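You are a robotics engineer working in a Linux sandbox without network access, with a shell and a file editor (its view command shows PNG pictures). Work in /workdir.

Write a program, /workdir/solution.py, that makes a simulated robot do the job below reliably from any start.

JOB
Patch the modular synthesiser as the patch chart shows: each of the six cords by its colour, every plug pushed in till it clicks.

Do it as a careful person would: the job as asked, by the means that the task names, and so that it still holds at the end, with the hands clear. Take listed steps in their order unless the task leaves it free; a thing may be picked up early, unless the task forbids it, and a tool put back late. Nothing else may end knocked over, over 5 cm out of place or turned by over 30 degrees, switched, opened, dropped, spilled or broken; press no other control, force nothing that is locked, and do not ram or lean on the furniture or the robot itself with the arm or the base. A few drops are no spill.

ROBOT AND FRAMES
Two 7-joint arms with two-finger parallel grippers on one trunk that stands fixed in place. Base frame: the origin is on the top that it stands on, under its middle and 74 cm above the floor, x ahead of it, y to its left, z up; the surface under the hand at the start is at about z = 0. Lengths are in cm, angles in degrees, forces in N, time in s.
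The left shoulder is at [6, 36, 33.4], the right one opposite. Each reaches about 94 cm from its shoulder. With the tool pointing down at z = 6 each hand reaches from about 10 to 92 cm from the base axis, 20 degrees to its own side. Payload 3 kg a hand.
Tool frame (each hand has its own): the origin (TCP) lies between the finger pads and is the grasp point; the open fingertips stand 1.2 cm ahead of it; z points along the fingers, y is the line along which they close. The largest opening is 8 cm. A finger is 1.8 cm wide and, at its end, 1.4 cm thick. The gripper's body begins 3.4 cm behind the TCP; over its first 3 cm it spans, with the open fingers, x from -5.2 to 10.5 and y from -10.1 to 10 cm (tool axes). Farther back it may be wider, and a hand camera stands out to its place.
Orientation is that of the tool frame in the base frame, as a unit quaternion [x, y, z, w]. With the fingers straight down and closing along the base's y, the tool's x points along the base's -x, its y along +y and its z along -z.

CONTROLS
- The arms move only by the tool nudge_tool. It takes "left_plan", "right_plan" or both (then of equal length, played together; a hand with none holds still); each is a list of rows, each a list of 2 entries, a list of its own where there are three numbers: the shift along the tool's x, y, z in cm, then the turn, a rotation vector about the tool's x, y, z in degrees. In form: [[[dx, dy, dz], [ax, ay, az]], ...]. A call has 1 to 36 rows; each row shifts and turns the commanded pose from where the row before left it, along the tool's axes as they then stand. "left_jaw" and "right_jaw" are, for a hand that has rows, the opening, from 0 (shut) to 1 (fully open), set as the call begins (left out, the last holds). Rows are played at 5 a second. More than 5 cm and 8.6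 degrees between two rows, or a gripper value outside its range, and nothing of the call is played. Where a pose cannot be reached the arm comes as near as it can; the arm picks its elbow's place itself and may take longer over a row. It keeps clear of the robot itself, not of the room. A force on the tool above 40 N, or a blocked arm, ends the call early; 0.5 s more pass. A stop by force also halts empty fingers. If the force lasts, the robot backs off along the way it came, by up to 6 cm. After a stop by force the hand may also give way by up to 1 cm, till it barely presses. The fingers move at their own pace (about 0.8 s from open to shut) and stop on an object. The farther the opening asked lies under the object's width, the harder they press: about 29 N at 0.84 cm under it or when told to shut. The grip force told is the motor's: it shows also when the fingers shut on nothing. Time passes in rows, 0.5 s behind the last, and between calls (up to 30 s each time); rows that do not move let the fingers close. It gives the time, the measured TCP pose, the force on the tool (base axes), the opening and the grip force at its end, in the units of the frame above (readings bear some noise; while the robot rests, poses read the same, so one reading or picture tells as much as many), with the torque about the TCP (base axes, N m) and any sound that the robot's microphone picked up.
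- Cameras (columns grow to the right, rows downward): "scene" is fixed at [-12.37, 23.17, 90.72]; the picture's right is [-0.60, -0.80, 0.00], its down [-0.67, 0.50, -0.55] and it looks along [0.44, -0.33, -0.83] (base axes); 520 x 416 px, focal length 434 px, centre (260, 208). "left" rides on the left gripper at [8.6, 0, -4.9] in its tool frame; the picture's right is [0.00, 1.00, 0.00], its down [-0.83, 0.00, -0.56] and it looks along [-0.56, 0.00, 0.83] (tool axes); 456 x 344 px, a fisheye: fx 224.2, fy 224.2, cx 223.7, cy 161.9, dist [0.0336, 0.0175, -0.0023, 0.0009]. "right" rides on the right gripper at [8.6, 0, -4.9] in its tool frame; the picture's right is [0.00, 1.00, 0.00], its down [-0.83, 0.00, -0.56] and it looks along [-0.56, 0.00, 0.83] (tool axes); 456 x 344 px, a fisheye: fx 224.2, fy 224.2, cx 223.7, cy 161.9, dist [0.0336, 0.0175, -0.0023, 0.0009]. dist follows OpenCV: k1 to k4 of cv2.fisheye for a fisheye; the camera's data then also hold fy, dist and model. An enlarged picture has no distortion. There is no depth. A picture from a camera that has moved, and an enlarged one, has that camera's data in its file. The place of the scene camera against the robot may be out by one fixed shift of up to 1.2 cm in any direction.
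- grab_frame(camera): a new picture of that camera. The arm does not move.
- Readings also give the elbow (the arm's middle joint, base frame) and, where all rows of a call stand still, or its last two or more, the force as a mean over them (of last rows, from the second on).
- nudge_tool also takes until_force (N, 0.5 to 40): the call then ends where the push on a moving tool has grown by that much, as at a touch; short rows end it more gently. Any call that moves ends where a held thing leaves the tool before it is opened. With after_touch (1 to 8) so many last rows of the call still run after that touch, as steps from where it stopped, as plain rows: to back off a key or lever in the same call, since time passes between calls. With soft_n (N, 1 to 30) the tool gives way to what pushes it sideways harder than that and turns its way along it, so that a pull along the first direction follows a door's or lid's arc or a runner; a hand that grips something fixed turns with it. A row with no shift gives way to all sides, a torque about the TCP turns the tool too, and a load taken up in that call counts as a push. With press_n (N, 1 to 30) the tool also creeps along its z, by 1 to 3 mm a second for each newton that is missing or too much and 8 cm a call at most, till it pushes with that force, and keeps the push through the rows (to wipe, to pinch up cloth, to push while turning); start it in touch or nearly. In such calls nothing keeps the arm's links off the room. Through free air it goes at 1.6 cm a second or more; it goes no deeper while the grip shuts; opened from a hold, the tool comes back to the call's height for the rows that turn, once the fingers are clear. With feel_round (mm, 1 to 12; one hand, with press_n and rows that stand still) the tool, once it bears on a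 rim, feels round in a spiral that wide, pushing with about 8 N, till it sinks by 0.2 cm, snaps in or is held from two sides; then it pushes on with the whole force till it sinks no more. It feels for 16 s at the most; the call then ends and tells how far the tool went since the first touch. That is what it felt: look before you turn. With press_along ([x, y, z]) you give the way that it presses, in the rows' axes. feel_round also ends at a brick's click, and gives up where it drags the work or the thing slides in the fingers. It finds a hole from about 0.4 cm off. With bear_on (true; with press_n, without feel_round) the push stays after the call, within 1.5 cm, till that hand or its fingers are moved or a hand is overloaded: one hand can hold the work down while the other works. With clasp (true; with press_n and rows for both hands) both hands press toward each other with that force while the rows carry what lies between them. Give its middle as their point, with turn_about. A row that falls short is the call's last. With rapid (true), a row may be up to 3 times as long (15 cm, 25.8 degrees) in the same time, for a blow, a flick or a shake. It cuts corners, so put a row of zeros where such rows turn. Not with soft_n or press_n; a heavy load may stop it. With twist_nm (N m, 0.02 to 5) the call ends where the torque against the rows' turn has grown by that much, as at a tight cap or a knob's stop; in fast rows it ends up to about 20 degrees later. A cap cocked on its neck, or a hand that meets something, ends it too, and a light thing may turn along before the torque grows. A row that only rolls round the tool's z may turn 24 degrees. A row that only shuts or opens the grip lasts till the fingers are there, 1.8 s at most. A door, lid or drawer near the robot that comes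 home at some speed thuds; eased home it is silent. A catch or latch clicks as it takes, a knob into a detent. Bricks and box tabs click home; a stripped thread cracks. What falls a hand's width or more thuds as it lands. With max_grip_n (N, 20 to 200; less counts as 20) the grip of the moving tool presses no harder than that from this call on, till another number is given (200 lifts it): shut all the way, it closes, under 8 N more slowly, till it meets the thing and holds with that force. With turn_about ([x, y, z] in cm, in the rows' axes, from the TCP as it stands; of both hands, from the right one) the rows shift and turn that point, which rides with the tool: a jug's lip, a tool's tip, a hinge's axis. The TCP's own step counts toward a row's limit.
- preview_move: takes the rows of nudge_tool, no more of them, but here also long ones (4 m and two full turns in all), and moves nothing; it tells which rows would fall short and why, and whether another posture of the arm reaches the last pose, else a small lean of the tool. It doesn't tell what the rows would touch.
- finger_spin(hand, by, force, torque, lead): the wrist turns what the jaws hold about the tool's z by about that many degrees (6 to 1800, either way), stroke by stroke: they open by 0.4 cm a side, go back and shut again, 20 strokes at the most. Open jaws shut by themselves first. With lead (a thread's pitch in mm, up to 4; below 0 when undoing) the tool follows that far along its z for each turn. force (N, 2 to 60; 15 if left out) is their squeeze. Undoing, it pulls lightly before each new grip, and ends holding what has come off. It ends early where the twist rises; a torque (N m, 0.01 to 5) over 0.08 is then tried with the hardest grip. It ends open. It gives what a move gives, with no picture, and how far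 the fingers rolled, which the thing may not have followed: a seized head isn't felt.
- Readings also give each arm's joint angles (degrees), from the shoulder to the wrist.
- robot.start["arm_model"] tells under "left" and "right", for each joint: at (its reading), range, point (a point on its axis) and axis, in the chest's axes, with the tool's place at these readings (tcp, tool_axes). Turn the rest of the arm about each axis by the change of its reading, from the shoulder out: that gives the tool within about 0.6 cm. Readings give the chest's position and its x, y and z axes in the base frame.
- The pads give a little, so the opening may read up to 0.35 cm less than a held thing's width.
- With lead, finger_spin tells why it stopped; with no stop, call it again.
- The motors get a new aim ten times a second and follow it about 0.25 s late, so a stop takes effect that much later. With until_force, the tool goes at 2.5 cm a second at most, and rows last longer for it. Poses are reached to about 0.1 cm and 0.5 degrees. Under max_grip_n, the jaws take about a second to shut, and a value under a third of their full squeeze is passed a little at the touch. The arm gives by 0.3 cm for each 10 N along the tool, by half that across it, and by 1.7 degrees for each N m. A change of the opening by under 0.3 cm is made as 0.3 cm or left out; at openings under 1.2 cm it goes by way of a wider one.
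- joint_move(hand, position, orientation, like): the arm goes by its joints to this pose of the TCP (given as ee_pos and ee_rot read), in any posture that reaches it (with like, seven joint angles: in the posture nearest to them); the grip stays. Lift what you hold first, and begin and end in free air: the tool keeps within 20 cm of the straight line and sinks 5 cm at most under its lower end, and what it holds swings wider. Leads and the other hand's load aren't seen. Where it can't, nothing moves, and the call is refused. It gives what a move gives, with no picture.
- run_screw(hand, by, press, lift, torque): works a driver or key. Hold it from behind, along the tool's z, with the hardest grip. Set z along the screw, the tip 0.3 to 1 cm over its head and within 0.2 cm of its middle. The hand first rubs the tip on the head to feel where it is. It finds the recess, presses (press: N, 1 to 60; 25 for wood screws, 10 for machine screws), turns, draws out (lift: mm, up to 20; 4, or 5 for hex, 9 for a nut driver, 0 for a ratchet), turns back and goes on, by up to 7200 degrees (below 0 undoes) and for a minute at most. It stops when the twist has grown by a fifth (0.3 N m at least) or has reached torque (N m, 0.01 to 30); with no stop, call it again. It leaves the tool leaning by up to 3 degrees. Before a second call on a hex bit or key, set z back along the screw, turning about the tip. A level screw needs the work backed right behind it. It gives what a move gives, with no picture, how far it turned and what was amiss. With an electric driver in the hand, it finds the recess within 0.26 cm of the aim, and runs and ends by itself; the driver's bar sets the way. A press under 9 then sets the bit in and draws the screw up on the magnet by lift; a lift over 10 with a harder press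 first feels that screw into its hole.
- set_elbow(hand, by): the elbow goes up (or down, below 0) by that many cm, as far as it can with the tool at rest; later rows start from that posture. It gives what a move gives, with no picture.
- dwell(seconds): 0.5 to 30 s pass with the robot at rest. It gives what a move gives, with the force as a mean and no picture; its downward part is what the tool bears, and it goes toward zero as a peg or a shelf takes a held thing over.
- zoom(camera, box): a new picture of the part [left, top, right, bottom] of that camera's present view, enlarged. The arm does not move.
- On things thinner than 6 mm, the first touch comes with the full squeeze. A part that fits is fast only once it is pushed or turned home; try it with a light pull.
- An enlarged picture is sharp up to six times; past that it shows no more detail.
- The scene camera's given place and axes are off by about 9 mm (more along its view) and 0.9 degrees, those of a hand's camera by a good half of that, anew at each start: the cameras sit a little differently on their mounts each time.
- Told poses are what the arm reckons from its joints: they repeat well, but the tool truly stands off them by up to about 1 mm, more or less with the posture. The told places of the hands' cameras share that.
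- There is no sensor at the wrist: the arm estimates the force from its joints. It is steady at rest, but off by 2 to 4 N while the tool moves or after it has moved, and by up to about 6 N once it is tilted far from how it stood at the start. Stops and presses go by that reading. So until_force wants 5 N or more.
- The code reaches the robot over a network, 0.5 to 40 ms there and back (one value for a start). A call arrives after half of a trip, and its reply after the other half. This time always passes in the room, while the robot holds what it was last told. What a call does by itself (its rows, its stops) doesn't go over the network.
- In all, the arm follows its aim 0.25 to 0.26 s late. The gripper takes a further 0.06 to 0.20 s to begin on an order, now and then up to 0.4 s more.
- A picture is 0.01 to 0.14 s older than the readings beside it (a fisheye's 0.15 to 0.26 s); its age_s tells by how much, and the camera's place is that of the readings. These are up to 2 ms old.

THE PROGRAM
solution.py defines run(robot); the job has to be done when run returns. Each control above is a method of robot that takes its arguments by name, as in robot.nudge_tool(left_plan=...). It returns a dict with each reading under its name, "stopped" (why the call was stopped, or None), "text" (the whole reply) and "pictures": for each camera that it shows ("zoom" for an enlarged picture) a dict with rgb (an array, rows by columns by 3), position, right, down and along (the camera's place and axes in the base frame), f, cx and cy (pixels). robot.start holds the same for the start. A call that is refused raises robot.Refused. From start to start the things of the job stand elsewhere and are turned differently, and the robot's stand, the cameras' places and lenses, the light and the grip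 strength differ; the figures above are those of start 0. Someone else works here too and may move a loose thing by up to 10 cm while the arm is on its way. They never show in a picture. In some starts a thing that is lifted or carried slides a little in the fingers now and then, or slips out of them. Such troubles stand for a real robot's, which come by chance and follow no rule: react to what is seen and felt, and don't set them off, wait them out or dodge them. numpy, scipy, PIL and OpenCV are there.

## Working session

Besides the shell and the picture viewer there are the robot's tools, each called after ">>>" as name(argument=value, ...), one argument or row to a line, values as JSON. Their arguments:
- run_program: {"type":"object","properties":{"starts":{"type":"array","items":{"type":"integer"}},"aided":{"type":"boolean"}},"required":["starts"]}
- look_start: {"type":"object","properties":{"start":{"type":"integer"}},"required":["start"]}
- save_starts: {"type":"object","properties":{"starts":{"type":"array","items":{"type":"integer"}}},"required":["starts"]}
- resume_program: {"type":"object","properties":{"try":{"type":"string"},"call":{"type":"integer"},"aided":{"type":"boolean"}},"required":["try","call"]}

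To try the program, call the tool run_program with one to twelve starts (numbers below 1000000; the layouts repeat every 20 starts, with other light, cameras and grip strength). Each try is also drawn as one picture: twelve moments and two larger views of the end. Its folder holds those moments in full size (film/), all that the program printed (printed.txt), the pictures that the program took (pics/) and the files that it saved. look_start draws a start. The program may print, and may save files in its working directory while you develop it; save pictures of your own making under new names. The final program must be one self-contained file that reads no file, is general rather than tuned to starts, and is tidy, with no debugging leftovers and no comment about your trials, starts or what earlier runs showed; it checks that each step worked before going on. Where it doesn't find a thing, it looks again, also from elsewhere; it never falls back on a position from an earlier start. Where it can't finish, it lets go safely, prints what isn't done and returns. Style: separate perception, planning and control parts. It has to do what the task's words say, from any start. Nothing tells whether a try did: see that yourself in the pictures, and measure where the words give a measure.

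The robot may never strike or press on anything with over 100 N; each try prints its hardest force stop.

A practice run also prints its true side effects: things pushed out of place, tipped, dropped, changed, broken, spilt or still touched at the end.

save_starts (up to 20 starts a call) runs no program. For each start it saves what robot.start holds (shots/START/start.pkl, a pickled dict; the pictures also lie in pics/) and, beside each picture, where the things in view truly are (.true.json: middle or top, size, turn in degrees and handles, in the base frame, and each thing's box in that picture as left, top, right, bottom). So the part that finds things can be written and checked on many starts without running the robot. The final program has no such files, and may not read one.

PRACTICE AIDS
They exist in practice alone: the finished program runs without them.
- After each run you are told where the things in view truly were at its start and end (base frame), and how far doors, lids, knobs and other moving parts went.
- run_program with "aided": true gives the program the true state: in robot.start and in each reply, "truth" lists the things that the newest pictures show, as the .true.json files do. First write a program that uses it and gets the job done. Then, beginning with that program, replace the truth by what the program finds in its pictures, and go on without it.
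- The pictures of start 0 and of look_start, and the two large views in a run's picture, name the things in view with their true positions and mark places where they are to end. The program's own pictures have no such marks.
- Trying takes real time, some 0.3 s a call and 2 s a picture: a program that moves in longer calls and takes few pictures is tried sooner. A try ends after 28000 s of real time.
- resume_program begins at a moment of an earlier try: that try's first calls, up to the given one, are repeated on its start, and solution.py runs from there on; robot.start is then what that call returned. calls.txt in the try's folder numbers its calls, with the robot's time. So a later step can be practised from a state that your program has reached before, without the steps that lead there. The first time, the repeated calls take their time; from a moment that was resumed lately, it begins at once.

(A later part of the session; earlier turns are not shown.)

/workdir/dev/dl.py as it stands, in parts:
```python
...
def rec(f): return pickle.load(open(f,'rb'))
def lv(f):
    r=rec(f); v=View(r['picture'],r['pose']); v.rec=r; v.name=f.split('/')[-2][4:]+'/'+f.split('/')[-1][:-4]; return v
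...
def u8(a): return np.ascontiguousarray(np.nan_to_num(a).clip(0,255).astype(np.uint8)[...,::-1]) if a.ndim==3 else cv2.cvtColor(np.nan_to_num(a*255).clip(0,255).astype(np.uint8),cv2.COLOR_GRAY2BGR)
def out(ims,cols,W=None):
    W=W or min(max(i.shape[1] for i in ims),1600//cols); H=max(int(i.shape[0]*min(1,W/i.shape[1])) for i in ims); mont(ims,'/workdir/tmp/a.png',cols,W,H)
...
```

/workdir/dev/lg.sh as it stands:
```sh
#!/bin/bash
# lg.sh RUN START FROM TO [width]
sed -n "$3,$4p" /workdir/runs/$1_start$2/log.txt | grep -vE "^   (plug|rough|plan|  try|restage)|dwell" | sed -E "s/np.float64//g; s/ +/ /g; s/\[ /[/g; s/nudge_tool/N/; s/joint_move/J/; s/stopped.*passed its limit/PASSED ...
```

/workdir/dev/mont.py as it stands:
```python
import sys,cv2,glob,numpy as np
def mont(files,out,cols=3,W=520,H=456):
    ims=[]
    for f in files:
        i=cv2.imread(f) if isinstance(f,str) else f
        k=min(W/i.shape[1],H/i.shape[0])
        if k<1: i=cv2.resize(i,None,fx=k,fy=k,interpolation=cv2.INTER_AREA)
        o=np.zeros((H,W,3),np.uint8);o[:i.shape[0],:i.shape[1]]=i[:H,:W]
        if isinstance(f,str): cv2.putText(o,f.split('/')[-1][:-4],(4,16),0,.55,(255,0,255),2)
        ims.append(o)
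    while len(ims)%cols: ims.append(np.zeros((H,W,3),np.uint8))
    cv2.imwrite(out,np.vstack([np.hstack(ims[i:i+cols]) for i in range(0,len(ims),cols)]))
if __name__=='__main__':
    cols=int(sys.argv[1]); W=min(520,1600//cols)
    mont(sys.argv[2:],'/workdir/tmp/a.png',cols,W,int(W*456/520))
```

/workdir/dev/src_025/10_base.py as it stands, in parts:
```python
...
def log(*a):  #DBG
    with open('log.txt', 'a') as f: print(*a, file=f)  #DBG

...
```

```bash
cd /workdir; dev/lg.sh 025 90 1245 1325 170; sed -n '/^def hole_map/,/^def calibrate/p' dev/src/20_see.py; cat dev/dl.py dev/show.py
```

```text
 t=1748.6 N left p [28.47 -13.58 25.82] F [0.5 -0.9 0.2] w 1.92 q [58 6 6 122 9 55 68] 
 t=1751.5 J left p [32.4 43.08 62.61] F [0.9 -0.4 1. ] w 1.92 q [-15 -45 0 115 0 105 0] 
real 2574.94
 t=1753.7 J right p [23.39 -1.77 28.31] F [1.1 0.4 -0.8] w 2.94 q [62 -20 7 146 -14 63 61] 
 shot v160_check_right
 t=1757.0 J right p [21.64 -6.92 28.33] F [0.8 1.6 -1.4] w 2.94 q [70 -37 0 161 -22 57 23] 
 shot v161_check_right
 t=1760.0 J right p [24.59 -17.1 27. ] F [0.6 2.1 0.5] w 2.94 q [60 -36 -2 161 -21 76 49] 
 shot v162_check_right
 t=1763.6 J right p [26.25 -19.39 28.43] F [0. 1.4 -1.6] w 2.94 q [67 -41 -13 161 -27 80 -4] 
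 shot v163_check_right
CHECK {'WOBBLE SINE': 1.0, 'FILTER SWEEP': 0.88, 'AMPLIFIER INPUT': 0.94, 'FILTER OUT': 1.0, 'OSCILLATOR PITCH': 0.99, 'KEYS PITCH': 0.96, 'KEYS GATE': 0.91, 'ENVELOPE GA
 t=1767.5 J right p [32.4 -28.96 62.59] F [0.7 1.9 -2. ] w 2.94 q [14 -45 0 115 0 105 0] 
 t=1771.0 J left p [32.21 1.62 15.99] F [-0.4 0. 0.6] w 1.92 q [46 -1 7 150 0 32 -118] 
 t=1771.8 N left p [32.2 1.67 11.73] F [-0.7 -0.1 0.2] w 2.5 q [46 5 7 151 -2 24 -116] 
 shot v164_aim_left
 holes [0.0, 0.0, 0.0] {}
 aim KEYS PITCH False
 t=1774.2 N left p [32.25 1.67 9.62] F [0.1 0. 1.4] w 2.5 q [50 9 2 150 -1 21 -117] 
 t=1775.7 N left p [32.27 1.67 9.74] F [0.2 -0.5 1.9] w 0.42 q [50 9 2 150 -1 21 -117] 
 t=1777.6 N left p [32.28 1.65 9.74] F [-1.2 2.5 16.2] w 0.38 q [50 9 2 150 -1 21 -117] 
 t=1779.5 N left p [32.26 1.66 9.74] F [-0.3 2.3 20.6] w 0.38 q [50 9 2 150 -1 21 -117] 
 t=1781.4 N left p [32.26 1.69 9.73] F [-1.5 -0.6 25.2] w 0.38 q [50 9 2 150 -1 20 -117] 
 t=1783.3 N left p [32.25 1.7 9.74] F [0.1 -2.1 26.6] w 0.45 q [50 9 2 150 -1 20 -117] 
 t=1800.0 N left p [32.32 1.56 9.79] F [-0.5 3.2 8.1] w 0.38 q [47 9 5 150 -2 22 -117] ['the left tool went since the first touch: [0.06, -0.13, 0.06]']
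 push False [-0.5 3.2 8.1] [0.1 -0.1 0.89]
 t=1801.9 N left p [32.32 1.58 9.79] F [-0.6 -0.1 2.9] w 0.45 q [47 9 5 150 -2 22 -116] 
 t=1803.4 N left p [32.32 1.58 9.59] F [-0.5 -0.5 -0.1] w 1.86 q [47 9 5 150 -2 21 -116] 
 t=1810.5 N left p [32.31 1.57 26.11] F [0.1 -1.1 -0.4] w 1.86 q [47 -14 6 145 2 49 -119] 
real 2674.10
real 2674.10
 t=1811.8 J left p [41.32 4.81 33.79] F [0.1 -1. -0.3] w 1.86 q [39 -14 3 133 0 60 -101] 
 t=1814.9 J left p [32.36 43.06 62.64] F [-0.4 -0.9 -0.5] w 1.86 q [-15 -45 0 115 0 105 0] 
MISHAP Looking for the cord no camera can get there 1814.9
 t=1817.0 J left p [45.09 13.07 32.14] F [1.3 -1.3 1.5] w 1.86 q [16 -2 14 120 3 84 2] 
 shot v165_spot_left
 known {'red': ([], 0, 9, 0), 'yellow': ([], 0, 0, 0), 'blue': ([], 0, 0, 0), 'green': ([], 0, 7, 1), 'orange': ([([35.5, -40.1], -83), ([29.7, -40.3], -90)], 18, 123, 26
 t=1820.6 J right p [22.92 2.99 31.29] F [0.9 3.5 -0.4] w 2.94 q [33 -27 24 150 51 55 64] 
 shot v166_spot_right
 known {'red': ([], 0, 18, 0), 'yellow': ([], 0, 0, 0), 'blue': ([], 0, 0, 0), 'green': ([], 0, 7, 1), 'orange': ([([35.5, -40.1], -83), ([29.7, -40.3], -90)], 16, 125, 2
 t=1823.2 J right p [29.09 -5.83 33.89] F [-0.1 1.7 -1.8] w 2.94 q [28 -37 13 155 43 58 72] 
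 t=1825.3 J right p [46.11 -24.75 32.34] F [0. 1.5 -1.8] w 2.94 q [7 -25 1 148 31 55 75] 
 shot v167_spot_right
 known {'red': ([], 0, 18, 0), 'yellow': ([], 0, 0, 0), 'blue': ([], 0, 0, 0), 'green': ([], 4, 64, 2), 'orange': ([([35.5, -40.1], -83), ([29.7, -40.3], -90)], 16, 125, 
 t=1829.0 J right p [18.81 -14.73 32.76] F [0.4 2.6 0.1] w 2.94 q [36 -47 10 158 20 87 40] 
 shot v168_spot_right
 known {'red': ([], 0, 18, 0), 'yellow': ([], 0, 0, 0), 'blue': ([], 0, 14, 0), 'green': ([], 4, 64, 2), 'orange': ([([35.5, -40.1], -83), ([29.7, -40.3], -90)], 16, 125,
 t=1832.3 J left p [31.47 32.34 32.57] F [0.4 -1.7 -0.2] w 1.86 q [1 -43 1 156 8 84 21] 
 shot v169_spot_left
 known {'red': ([], 0, 18, 0), 'yellow': ([], 0, 0, 0), 'blue': ([], 0, 14, 0), 'green': ([], 4, 64, 2), 'orange': ([([35.5, -40.1], -83), ([29.7, -40.3], -90)], 16, 125,
 t=1835.7 J right p [22.62 -46.11 32.89] F [0.5 3.7 -0.4] w 2.94 q [12 -63 -26 161 -25 101 -8] 
 shot v170_spot_right
 known {'red': ([], 0, 18, 0), 'yellow': ([], 0, 0, 0), 'blue': ([], 0, 14, 0), 'green': ([], 4, 64, 2), 'orange': ([([35.5, -40.1], -83), ([29.7, -40.3], -90)], 16, 125,
 t=1839.2 J right p [44.45 -49.46 32.94] F [-0.7 1.8 -0.7] w 2.94 q [1 -12 -17 130 -8 82 -18] 
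 shot v171_spot_right
 known {'red': ([], 0, 18, 0), 'yellow': ([], 0, 0, 0), 'blue': ([], 0, 14, 0), 'green': ([], 4, 64, 2), 'orange': ([([36.2, -40.8], -90), ([29.7, -40.3], -90)], 14, 120,
 t=1842.2 J right p [35.42 -62.13 32.4 ] F [1.1 2.5 -0.8] w 2.94 q [-22 -17 -10 137 -22 78 -42] 
 shot v172_spot_right
 known {'red': ([], 0, 18, 0), 'yellow': ([], 0, 0, 0), 'blue': ([], 0, 14, 0), 'green': ([], 4, 64, 2), 'orange': ([([36.2, -40.8], -90), ([29.7, -40.3], -90)], 14, 120,
UNPLUG red OSCILLATOR PITCH
 t=1845.4 J right p [32.38 -28.92 62.63] F [0.8 -0.4 -1.1] w 2.94 q [14 -45 0 115 0 105 0] 
 t=1846.8 J left p [38.73 20.62 29.16] F [-0.1 -0.1 0.6] w 1.86 q [22 -24 1 148 6 67 -5] 
 t=1848.6 J left p [32.22 -5.21 16.01] F [0.2 0.5 0.3] w 1.86 q [61 6 -4 140 1 34 -53] 
 t=1849.5 N left p [32.24 -5.02 11.68] F [-0.5 -0.5 0.9] w 2.46 q [60 12 -3 140 1 28 -53] 
 shot v173_aim_left
 holes [0.00, 0.00, -0.00] {'OSCILLATOR SQUARE': 0.0}
 aim OSCILLATOR PITCH False
 t=1852.9 N left p [32.23 -5.19 7.18] F [0.1 -1.4 1.1] w 2.46 q [60 19 -2 139 2 22 -54] 
 t=1854.2 N left p [32.28 -5.16 7.16] F [2.2 0.9 2.1] w 1.12 q [59 19 -2 139 2 21 -54] 
 t=1858.1 N left p [32.19 -5.23 9.51] F [-0.1 -0.2 0.3] w 1.12 q [60 16 -2 140 1 25 -53] ['heard: pop']
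 t=1859.2 N right p [32.38 -28.91 62.63] F [0.4 0.1 -1.6] w 2.94 q [14 -45 0 115 0 105 0] 
 t=1872.8 N left p [32.06 -5.14 40.68] F [-0.6 0.3 0.1] w 1.12 q [61 -13 -3 122 -1 71 -52] stopped in row 33 (left hand): the force on the tool changed by as much as was 
 TUG left [32.06 -5.14 40.68] [-0.6 0.3 0.1] 0 0
 t=1874.4 N left p [32.2 -5.3 42.98] F [0. -0.1 -0.5] w 1.12 q [61 -13 -3 119 -1 74 -52] 
 t=1877.7 J left p [50.23 1.98 42.98] F [-0.3 -1.2 0.5] w 1.12 q [44 32 -7 57 -2 130 -10] 
 t=1887.9 N left p [34.82 17.77 7.42] F [0.1 -1.6 0.3] w 1.12 q [41 18 -6 139 -5 63 -6] 
 t=1889.9 N left p [34.78 17.68 3.47] F [-0.1 -0.2 2.1] w 1.12 q [41 24 -5 137 -5 58 -5] 
def hole_map(view, points, cell):
    """How much each point of a raster looks like the dark mouth of a jack."""
    light = np.log(view.sample(view.rgb.max(2), points) + 15)
    unseen = ndimage.maximum_filter(np.isnan(light), int(0.9 / cell))
    light = np.nan_to_num(light, nan=4.0)
    mouth = cv2.filter2D(light, -1, disc(0.9 * HOLE_RADIUS, cell))
    reach = 1.7 * HOLE_RADIUS / cell
    blurred = cv2.GaussianBlur(light, (0, 0), 0.08 / cell)
    ring = [ndimage.shift(blurred, reach * np.array([np.cos(a), np.sin(a)]), order=0, mode="nearest")
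            for a in np.arange(12) * np.pi / 6]
    return np.where(unseen, 0, np.min(ring, 0) - mouth), np.where(unseen, -9, -mouth)


def align_jacks(view, panel):
    """Where on the panel's plane the jacks seem to lie in a view whose camera is only roughly known."""
    cell, xs, ys = 0.08, np.arange(-12, 6, 0.08), np.arange(-26, 26, 0.08)
    holes = ndimage.maximum_filter(hole_map(view, plane(panel, xs, ys), cell)[0].clip(0, 0.5), 7)
    holes = cv2.GaussianBlur(holes, (0, 0), 1.5)
    x, y, yaw, scale = grid(np.arange(-3, 3.1, 0.25), np.arange(-3, 3.1, 0.25), np.arange(-4, 4.1, 1), (0.96, 0.98, 1, 1.02, 1.04))
    points = carry(shift(x, y) @ turn("z", yaw), JACK_POINTS) * scale[:, None, None]
    scores = np.nan_to_num(sample_pixels(holes, (points[..., 1::-1] - [ys[0], xs[0]]) / cell)).sum(1)
    return points[scores.argmax()]


def find_holes(view, panel, guesses, reach):
    """The pixel of the jack mouth near each guess (panel frame), or NaN where none shows."""
    cell = 0.025
    span = np.arange(-reach - 0.6, reach + 0.6, cell)
    inner = np.abs(span) <= reach
    pixels = np.full((len(guesses), 2), np.nan)
    for k, guess in enumerate(guesses):
        holes, darkness = hole_map(view, plane(panel @ at(guess), span, span), cell)
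        holes, darkness = holes[inner][:, inner], darkness[inner][:, inner]
        if holes.max() > 0.2:
            place = peak(np.where(ndimage.maximum_filter(holes, 7) == holes.max(), darkness, -9))
            if place is not None:
                pixels[k] = view.project(carry(panel @ at(guess), np.r_[span[inner][0] + place * cell, 0]))
    return pixels


def hole_misses(view, panel, pixels):
    """How far, in cm across the line of sight, the jacks stand from the pixels where they were found."""
    points = carry(panel, JACK_POINTS)
    misses = (view.project(points) - pixels) / view.focal * length(points - view.eye)[:, None]
    return misses[np.isfinite(misses[:, 0])]


def refine_panel(view, panel, jack, taken):
    """The panel's pose, shifted to fit the open jacks round the given one; also whether that one shows."""
    wanted = np.array([name not in taken and length(JACKS[name] - JACKS[jack]) < 8 for name in JACKS])
    pixels = np.full((len(JACKS), 2), np.nan)
    pixels[wanted] = find_holes(view, panel, JACK_POINTS[wanted], 0.35)

    def misses(numbers):
        return np.r_[hole_misses(view, panel @ at(numbers), pixels).ravel() / 0.015, numbers / 0.3]

    numbers = optimize.least_squares(misses, np.zeros(3), loss="soft_l1", x_scale=0.1).x
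    agree = length(hole_misses(view, panel @ at(numbers), pixels)) < 0.05
    names = [name for name, pixel in zip(JACKS, pixels) if np.isfinite(pixel[0])]
    log('   holes', numbers.round(3).tolist(), dict(zip(names, (10 * length(hole_misses(view, panel @ at(numbers), pixels))).round(2).tolist())))  #DBG
    return panel @ at(numbers), jack in np.array(names)[agree]


def calibrate(views, panel):
import sys;sys.path.insert(0,'/workdir/dev')
from sol import *
import sol,glob
from mont import mont
sol.log=print
def rec(f): return pickle.load(open(f,'rb'))
def lv(f):
    r=rec(f); v=View(r['picture'],r['pose']); v.rec=r; v.name=f.split('/')[-2][4:]+'/'+f.split('/')[-1][:-4]; return v
def lvs(pat): return [lv(f) for f in sorted(glob.glob('/workdir/runs/'+pat))]
def u8(a): return np.ascontiguousarray(np.nan_to_num(a).clip(0,255).astype(np.uint8)[...,::-1]) if a.ndim==3 else cv2.cvtColor(np.nan_to_num(a*255).clip(0,255).astype(np.uint8),cv2.COLOR_GRAY2BGR)
def out(ims,cols,W=None):
    W=W or min(max(i.shape[1] for i in ims),1600//cols); H=max(int(i.shape[0]*min(1,W/i.shape[1])) for i in ims); mont(ims,'/workdir/tmp/a.png',cols,W,H)
def things(v):
    t=v.rec['truth']; return (t['things'] if isinstance(t,dict) else t) or []
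def draw_fit(crop=None):
    (placed,pose),traces,good=fit_plug.last; k=0; ims=[]
    for v,(P,F,N,W) in zip(placed,traces):
        o=u8(v.rgb.astype(float)); px=v.project(carry(pose,P)); tip=v.project(carry(pose,[[0,0,1.2],[0,0,0]]))
        z=1
        if crop: 
            c=v.project(carry(pose,[0,0,-1.])); h=crop*v.focal[0]/length(origin(pose)-v.eye); z=200/h
            o=cv2.warpAffine(o,np.array([[z,0,200-z*c[0]],[0,z,200-z*c[1]]]),(400,400),flags=cv2.INTER_CUBIC); px,F,tip=[(a-c)*z+200 for a in (px,F,tip)]
        for a,b in zip(px,F):
            cv2.circle(o,tuple((a*8).astype(int)),10,(255,255,255),-1,cv2.LINE_AA,3); cv2.circle(o,tuple((b*8).astype(int)),8,(0,255,0) if good[k] else (255,0,255),-1,cv2.LINE_AA,3); k+=1
        cv2.circle(o,tuple((tip[0]*8).astype(int)),16,(0,0,255),-1,cv2.LINE_AA,3)
        ims.append(o)
    return ims
import sys,pickle,cv2,numpy as np
sys.path.insert(0,'/workdir/dev')
from mont import mont
cols=int(sys.argv[1]); ims=[]
for f in sys.argv[2:]:
    if f.endswith('.pkl'):
        i=np.ascontiguousarray(pickle.load(open(f,'rb'))['picture']['rgb'][:,:,::-1])
        cv2.putText(i,f.split('start')[-1][:-4],(4,20),0,.7,(255,0,255),2)
    else: i=cv2.imread(f)
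    ims.append(i)
W=min(520,1600//cols); H=max(int(i.shape[0]*min(1,W/i.shape[1])) for i in ims)
mont(ims,'/workdir/tmp/a.png',cols,W,H)
```

```bash
cd /workdir; python3 dev/show.py 3 runs/025_start90/v16[0-4]*.pkl runs/025_start90/v173*.pkl
```

```text
(no output)
```

View /workdir/tmp/a.png

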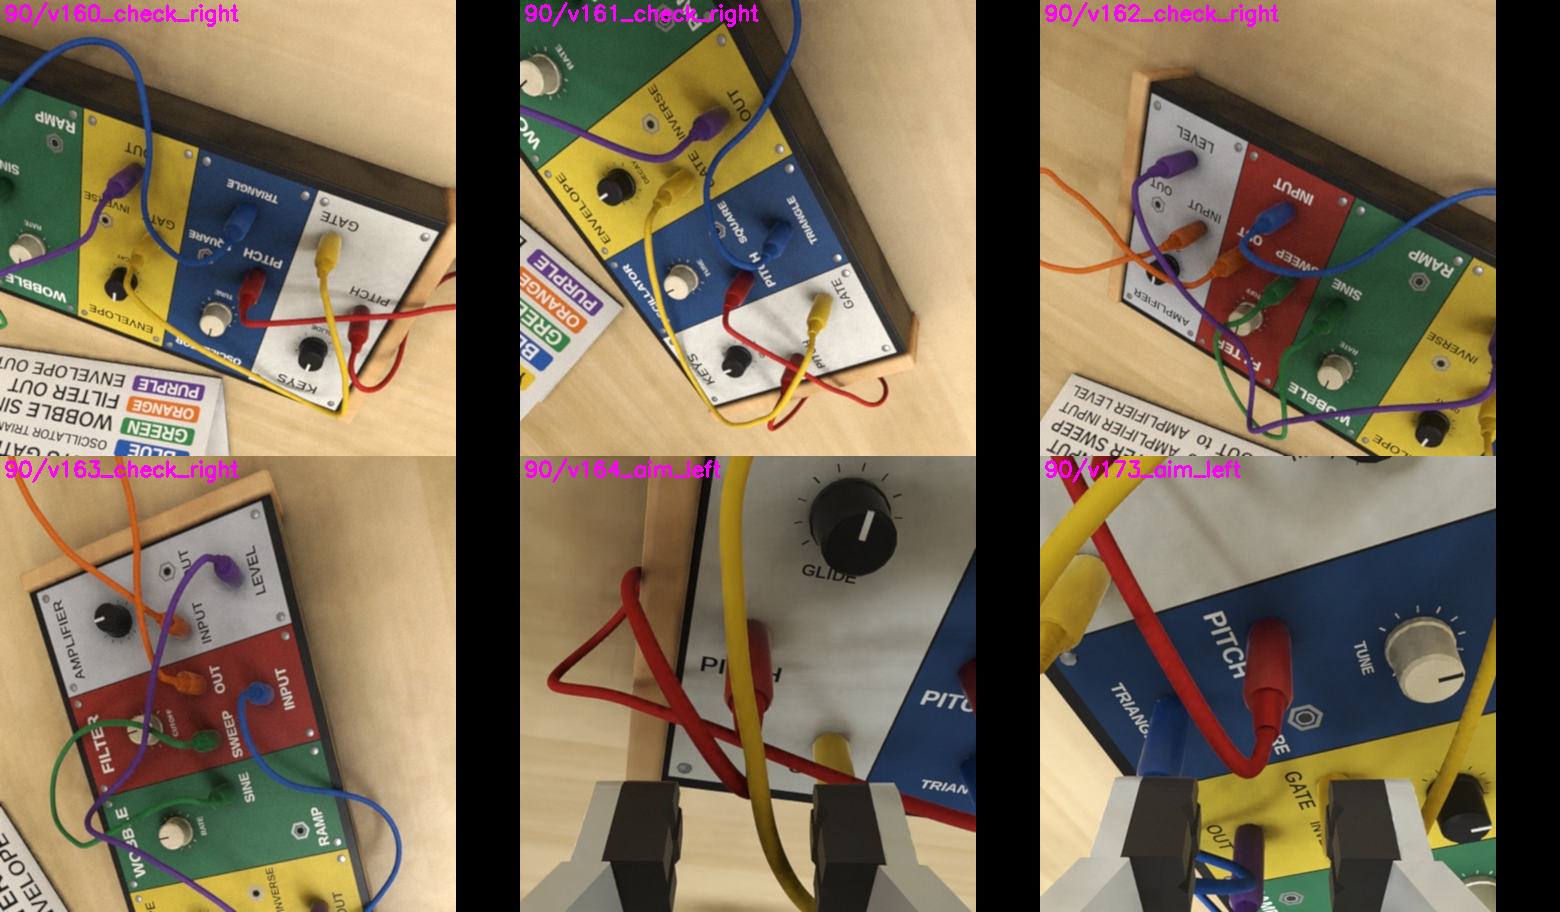

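```bash
cd /workdir; grep -n "UNPLUG\|MISHAP\|RESULT\|restage\|PLAN\|shot.*pick" runs/025_start86/log.txt | sed -E 's/ +/ /g' | cut -c1-150 | sed -n 1,75p
```

```text
70: restage left cord30 26 [ 24.96 -37.03] [-0.12 0.17 -0.98] costs 4.9 5.2 13.5 [46. 46.06] [42.07 25.79] 6.0
71: restage left cord30 21 [ 24.84 -41.96] [-0.4 -0.29 -0.87] costs 5.4 2.2 9.3 [38.08 22.51] [45.09 37.7 ] 6.0
77: shot v017_pick_left
79: shot v018_pick_left
104:PLAN green 11.3 right FILTER SWEEP 123.2 (array([ 36.4, -39.1, 0.6]), np.float64(-80.0))
108: shot v020_pick_right
112: shot v021_pick_right
174: RESULT green FILTER SWEEP left True 231.2
230:UNPLUG green FILTER SWEEP
259: restage right barrel0 35 [30.32 28.65] [-0. -0. -1.] costs 2.0 3.4 2.4 [ 47.5 -36.38] [ 38.7 -56.55] 6.0
265: shot v040_pick_right
268: shot v041_pick_right
292:PLAN green 9.3 right FILTER SWEEP 401.5 (array([ 36.4, -39.1, 0.6]), np.float64(-80.0))
295: shot v043_pick_right
298: shot v044_pick_right
358: RESULT green FILTER SWEEP left True 499.6
372: restage left barrel30 35 [ 34.56 -34.25] [-0.05 0.2 -0.98] costs 2.8 2.5 13.8 [ 30.31 -34.25] [ 30.31 -34.25] 6.0
373: restage left barrel55 35 [ 34.56 -34.25] [ 0.05 0.27 -0.96] costs 3.3 1.5 2.7 [20.07 -8.1 ] [20.07 -8.1 ] 6.0
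379: shot v053_pick_left
382: shot v054_pick_left
384:MISHAP The green cord it does not lie where it did 529.9
399: restage left sleeve55 35 [ 34.51 -34.61] [ 0.05 0.27 -0.96] costs 3.8 0.8 2.8 [20.69 -6.87] [20.69 -6.87] 7.5
403: shot v056_pick_left
407: shot v057_pick_left
409:MISHAP The green cord it does not lie where it did 552.1
424: restage left barrel55 35 [ 34.46 -34.56] [-0. -0. -1.] costs 4.3 3.6 5.5 [ 29.19 -38.41] [ 29.19 -38.41] 9.0
428: shot v059_pick_left
431: shot v060_pick_left
438:MISHAP The green cord something is in the way of the fingers 583.1
454: restage left barrel30 35 [ 34.69 -33.43] [-0.03 0.21 -0.98] costs 10.1 8.9 6.4 [48.08 -3.81] [48.08 -3.81] 10.5
458: shot v062_pick_left
461: shot v063_pick_left
463:MISHAP The green cord it does not lie where it did 610.6
479: restage left barrel0 35 [ 31.73 -33.46] [ 0. -0. -1.] costs 0.9 3.8 inf [ 43.14 -31.02] [ 38.9 -52.61] 6.0
480: restage left barrel0 35 [ 27.73 -34.06] [ 0. -0. -1.] costs 0.9 4.0 1.1 [45.63 44.03] [50.01 22.47] 6.0
484: shot v065_pick_left
488: shot v066_pick_left
514:PLAN orange 9.7 right AMPLIFIER INPUT 702.4 (array([ 36.92, -48.85, 0.6 ]), np.float64(-80.0))
518: shot v068_pick_right
521: shot v069_pick_right
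583: RESULT orange AMPLIFIER INPUT left True 809.3
596:PLAN orange 3.5 right FILTER OUT 824.5 
599: shot v078_pick_right
602: shot v079_pick_right
669: RESULT orange FILTER OUT left False 930.5
693: RESULT orange FILTER OUT left True 968.0
708: restage right barrel0 35 [26.21 18.4 ] [-0. 0. -1.] costs 0.2 3.9 4.1 [ 43.62 -35.67] [ 41.15 -57.54] 6.0
713: shot v088_pick_right
717: shot v089_pick_right
740:PLAN red 5.2 right OSCILLATOR PITCH 1058.3 (array([53.03, 16.94, 0.6 ]), np.float64(30.0))
743: shot v091_pick_right
746: shot v092_pick_right
807: RESULT red OSCILLATOR PITCH left True 1155.4
819: restage right barrel0 35 [57.2 16.81] [-0. -0. -1.] costs 0.7 1.1 0.7 [51.37 17.24] [51.37 17.24] 6.0
824: shot v101_pick_right
827: shot v102_pick_right
851:PLAN red 6.2 right KEYS PITCH 1218.4 
854: shot v104_pick_right
857: shot v105_pick_right
916: RESULT red KEYS PITCH left True 1304.2
929: restage right barrel0 35 [30.24 19.61] [ 0. 0. -1.] costs 0.1 2.1 4.5 [52.47 9.84] [40.99 28.6 ] 6.0
934: shot v114_pick_right
938: shot v115_pick_right
963:PLAN yellow 7.7 right KEYS GATE 1385.2 (array([34.61, 25.25, 0.6 ]), np.float64(70.0))
966: shot v117_pick_right
969: shot v118_pick_right
1028: RESULT yellow KEYS GATE left True 1480.9
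1040:PLAN yellow 4.0 right ENVELOPE GATE 1494.4 
1044: shot v127_pick_right
1047: shot v128_pick_right
1105: RESULT yellow ENVELOPE GATE left True 1579.8
1117:PLAN blue 2.5 right OSCILLATOR TRIANGLE 1594.0 (array([36.65, 25.79, 0.6 ]), np.float64(70.0))
1121: shot v137_pick_right
1124: shot v138_pick_right
1186: RESULT blue OSCILLATOR TRIANGLE left True 1693.4
```

```bash
cd /workdir; sed -n '/^def colour_cast/,/^def inspect_jack/p' dev/src/20_see.py; cat dev/notlie.py
```

```text
def colour_cast(view, points):
    """How the camera tints things, judged by the wood at the given points of the table."""
    seen = chroma(view.sample(view.rgb, points)).reshape(-1, 2) - chroma(WOOD)
    seen = seen[length(seen) < 0.3]
    return np.median(seen, 0) if len(seen) > 50 else np.zeros(2)


def stretch_distance(points, ends):
    """How far points lie from the line between two ends."""
    first, last = np.array(ends, np.float32)
    share = np.clip((points - first) @ (last - first) / length(last - first) ** 2, 0, 1)
    return length(points - first - share[..., None] * (last - first))


def tint(view, colour):
    """For each pixel, how surely it has a cord's colour, from 0 to 1."""
    rgb = cv2.GaussianBlur(view.rgb, (0, 0), 0.8)
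    seen = chroma(rgb) - view.cast
    others = [paint for name, paint in CORD_PAINTS.items() if name != colour] + [BACKGROUND]
    rival = np.min([stretch_distance(seen, paint) for paint in others], 0)
    return np.clip(0.5 + 6 * (rival - stretch_distance(seen, CORD_PAINTS[colour])), 0, 1) * (rgb.max(2) > 22)


def plug_template():
    """Points round a lying plug (plug frame) and how much each should have the plug's colour."""
    parts = [(np.linspace(-2.6, -0.2, 7), (-0.42, 0, 0.42), 1.0), ((-3.1, -3.5, -3.9, -4.4), (0,), 0.3),
             (np.linspace(-2.6, -0.2, 5), (-0.95, 0.95), -0.5), ((0.35, 0.7, 1.1), (-0.4, 0, 0.4), -0.6),
             ((-3.3, -3.8), (-0.62, 0.62), -0.2)]
    points, weights = [], []
    for zs, ys, weight in parts:
        z, y = grid(zs, ys)
        points.append(np.stack([0 * z, y, z], 1))
        weights.append(np.full(len(z), weight / len(z)))
    return np.concatenate(points), np.concatenate(weights)


def find_plugs(view, image, points):
    """Poses of up to two plugs lying at raster points, best first; `image` is the view's tint for their colour."""
    ring = 0.35 * np.array([(0, 0, 0), (1, 0, 0), (-1, 0, 0), (0, 1, 0), (0, -1, 0)])
    points = points[view.sample(image, points[:, None] + ring).mean(1) > 0.65]
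    points = points[::len(points) // 1500 + 1]
    if not len(points):
        return at(points)
    template, weights = plug_template()
    lying = turn("z", np.arange(0, 360, 7.5)) @ LYING @ shift(z=BARREL_LENGTH / 2)
    scores = np.nan_to_num(view.sample(image, points[:, None, None] + carry(lying, template))) @ weights
    plugs = []
    while scores.max() > 0.8 and len(plugs) < 2:
        place, way = np.unravel_index(scores.argmax(), scores.shape)
        plugs.append(at(points[place]) @ lying[way])
        log('   plug', origin(plugs[-1]), heading(plugs[-1][:3, 2]).round(), scores.max().round(2))  #DBG
        local = carry(inverse(plugs[-1]), points)
        scores[(abs(local[:, 1]) < 1.0) & (abs(local[:, 2] + 2) < 3.2)] = 0
    return np.reshape(plugs, (-1, 4, 4))


def find_cord(view, image, points):
    """Poses along a thin cord lying at raster points, each with its z axis along the cord."""
    points = points[view.sample(image, points) > 0.55]
    if len(points) < 30:
        return np.zeros((0, 4, 4))
    tree, poses = cKDTree(points), []
    for point in points[np.unique(np.floor(points[:, :2] / 1.5), axis=0, return_index=True)[1]]:
        near = points[tree.query_ball_point(point, 1.6)]
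        spreads, axes = np.linalg.eigh(np.cov(near[:, :2].T)) if len(near) > 8 else (np.zeros(2), None)
        if spreads[1] > 0.55 and spreads[0] < 0.06:
            poses.append(frame(near.mean(0), np.r_[axes[:, 1], 0], UP))
    return np.reshape(poses, (-1, 4, 4))


def find_marks(view, image, points, width):
    """The raster points that lie amid a patch of the colour of at least that width."""
    points = points[view.sample(image, points) > 0.55]
    ring = carry(turn("z", np.arange(0, 360, 45)), (width / 2, 0, 0))
    return at(points[(view.sample(image, points[:, None] + ring) > 0.5).all(1)])


# Poses of what shows of a cord: its plugs, straight pieces, all points on it, and the points on its barrels and pins.
Seen = namedtuple("Seen", "plugs pieces marks blobs")
UNSEEN = Seen(*np.zeros((4, 0, 4, 4)))


def look_for_cord(view, colour, points):
    """What a view shows of a cord at raster points that lie as high as a plug's axis."""
    image, low = tint(view, colour), points - (BARREL_RADIUS - CORD_RADIUS) * UP
    plugs = find_plugs(view, image, points)
    pins = (plugs[:, None] @ shift(z=np.array([0.3, 0.7, 1.1]))).reshape(-1, 4, 4)
    return Seen(plugs, find_cord(view, image, low), find_marks(view, image, low, 0.12),
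                np.concatenate([find_marks(view, image, points, 0.6), pins]))


def cord_under_fingers(view, tool, opening):
    """Whether a cord shows where the open fingers are to come down."""
    x, y, side = grid(np.linspace(-0.9, 0.9, 7), opening / 2 + np.linspace(-0.25, 1.25, 8), (-1, 1))
    points = carry(tool, np.stack([x, side * y, 0 * x + 1.1], 1))
    return any((view.sample(tint(view, colour), points) > 0.6).mean() > 0.04 for colour in CORD_COLOURS)


def inspect_jack(view, panel, jack, colour):
from dl import *
import re,random
L=[]
for d in sorted(glob.glob('/workdir/runs/%s_*'%sys.argv[1])):
    last=None
    for l in open(d+'/log.txt'):
        m=re.search(r'shot (\S+)',l)
        if m: last=m.group(1)
        if l.startswith('MISHAP') and sys.argv[2] in l: L.append(d+'/'+last+'.pkl')
print(len(L)); pickle.dump(L,open('/workdir/tmp/L.pkl','wb'))
random.seed(1); S=random.sample(L,min(len(L),12)); ims=[]
for f in sorted(S):
    v=lv(f); v.cast=v.rec['cast']; c=v.rec['note']['colour']
    a=u8(v.rgb.astype(float)); cv2.putText(a,v.name[:15]+c,(4,24),0,.9,(255,0,255),2); ims+= [a,u8(tint(v,c))]
out(ims,6)
```

```bash
cd /workdir; python3 dev/show.py 4 runs/025_start86/v02[89]*.pkl runs/025_start86/v030*.pkl runs/025_start86/v039*.pkl runs/025_start86/v05[2347]*.pkl runs/025_start86/v06[03]*.pkl runs/025_start86/v040*.pkl runs/025_start86/v043*.pkl; dev/lg.sh 025 86 104 104; dev/lg.sh 025 86 126 150 120
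```

```text
PLAN green 11.3 right FILTER SWEEP 123.2 (array([36.4, -39.1, 0.6]), (-80.0))
 t=175.0 J left p [41.03 -16.6 24.93] F [-0.9 -2.4 -1. ] w 4.49 q [10 23 34 125 109 60 70] 
 shot v022_offer_left
 t=179.0 N left p [41.03 -16.61 24.92] F [-1.5 -3.8 -1.4] w 4.49 q [15 22 30 125 110 62 -14] 
 shot v023_offer_left
 shot v024_offer_right
 fit [-0.46 0.01 0.1 0.59 -13.23 -0.03 0.01 -0.06] good 0.66 109 sd [0.02 0.02 0.03 0.33 0.43]
 measured green right change [-0.46 0.01 0.1 ] [0.59 -13.23 0. ] 0.66 ERR [0.06 -0.02 0.1 ] tilt 5.2
 offered [-0.38 0.01 0.21] -5.8
 t=182.7 N left p [40.44 -19.27 22.07] F [-2.3 -2.8 -1.3] w 4.49 q [17 27 32 121 109 52 28] 
 t=184.4 N left p [39.79 -22.21 21.63] F [-1.3 1. -1.9] w 4.49 q [20 30 33 117 110 50 28] 
 t=190.4 N left p [39.8 -22.2 21.62] F [-2.5 0.1 -2.8] w 1.19 q [20 30 32 116 109 50 28] 
 t=191.9 N right p [39.55 -24.55 22.49] F [-2.1 -0.2 0.5] w 2.97 q [45 -25 -30 158 -8 49 -56] 
 t=193.7 N right p [39.92 -28.25 29.99] F [-0.7 -0.2 -0.4] w 2.97 q [40 -34 -29 152 -10 65 -57] 
 t=195.4 N left p [39.78 -22.27 21.67] F [-1. -1.8 -2.9] w 1.19 q [17 31 36 116 110 48 68] 
 shot v025_held_right
 t=199.4 N left p [39.83 -22.27 21.63] F [-1.1 -1.1 -1.3] w 1.16 q [22 30 30 117 110 51 -14] 
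 shot v026_held_right
 shot v027_held_left
 fit [-0.02 0.01 -0.21 0.9 -5.34 0.14 0.19 -0.1 ] good 0.6 126 sd [0.01 0.01 0.01 0.22 0.42]
 measured green left change [-0.02 0.01 -0.21] [0.9 -5.34 0. ] 0.6 ERR [0.06 0.07 -0.13] tilt -0.1
 held [-0.01 0.01 2.23] [0.9 -5.41 0. ]
 t=202.5 N left p [39.87 -22.23 21.66] F [-2.7 -2.7 -1.7] w 1.16 q [19 30 33 116 110 49 27] 
 t=204.5 J right p [32.4 -28.9 62.65] F [0.3 1.1 0.7] w 2.97 q [15 -45 0 115 0 105 0] 
```

View /workdir/tmp/a.png

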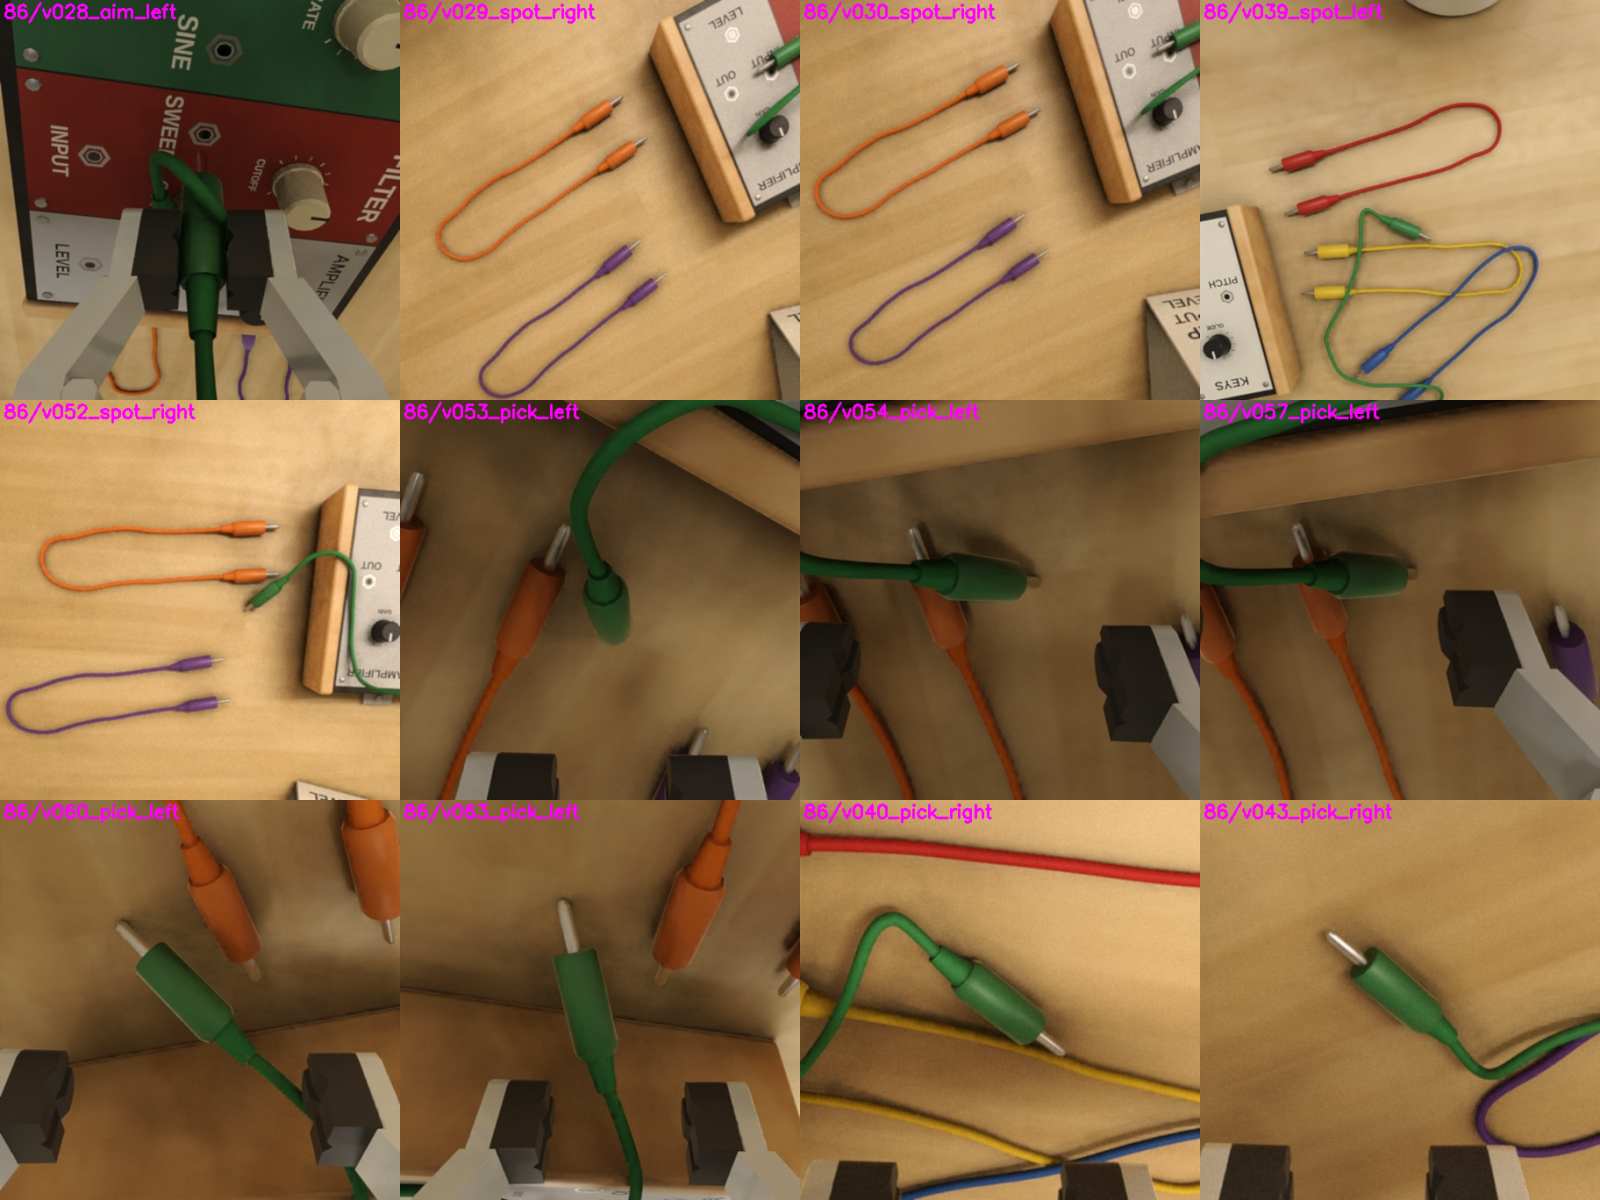

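```bash
cd /workdir/dev; cat > t23.py <<'EOF'
# t23.py RUN text [starts] : the last view before each mishap with that text (first of each streak only)
from dl import *
import re
L=[]
for d in sorted(glob.glob('/workdir/runs/%s_*'%sys.argv[1])):
    if len(sys.argv)>3 and d.split('start')[-1] not in sys.argv[3:]: continue
    last=None; streak=False
    for l in open(d+'/log.txt'):
        m=re.search(r'shot (\S+)',l)
        if m: last=m.group(1)
        if 'RESULT' in l or l.startswith('UNPLUG') or l.startswith('CHECK'): streak=False
        if l.startswith('MISHAP') and sys.argv[2] in l and not streak: L.append(d+'/'+last+'.pkl'); streak=True
print(len(L)); ims=[]
for f in L[:20]:
    v=lv(f); c=v.rec['note'].get('colour','')
    a=u8(v.rgb.astype(float)); cv2.putText(a,v.name[5:12]+c,(4,34),0,1.2,(255,0,255),2); ims+= [a]
out(ims,5)
EOF
python3 t23.py 025 "does not lie"
```

```text
11
```

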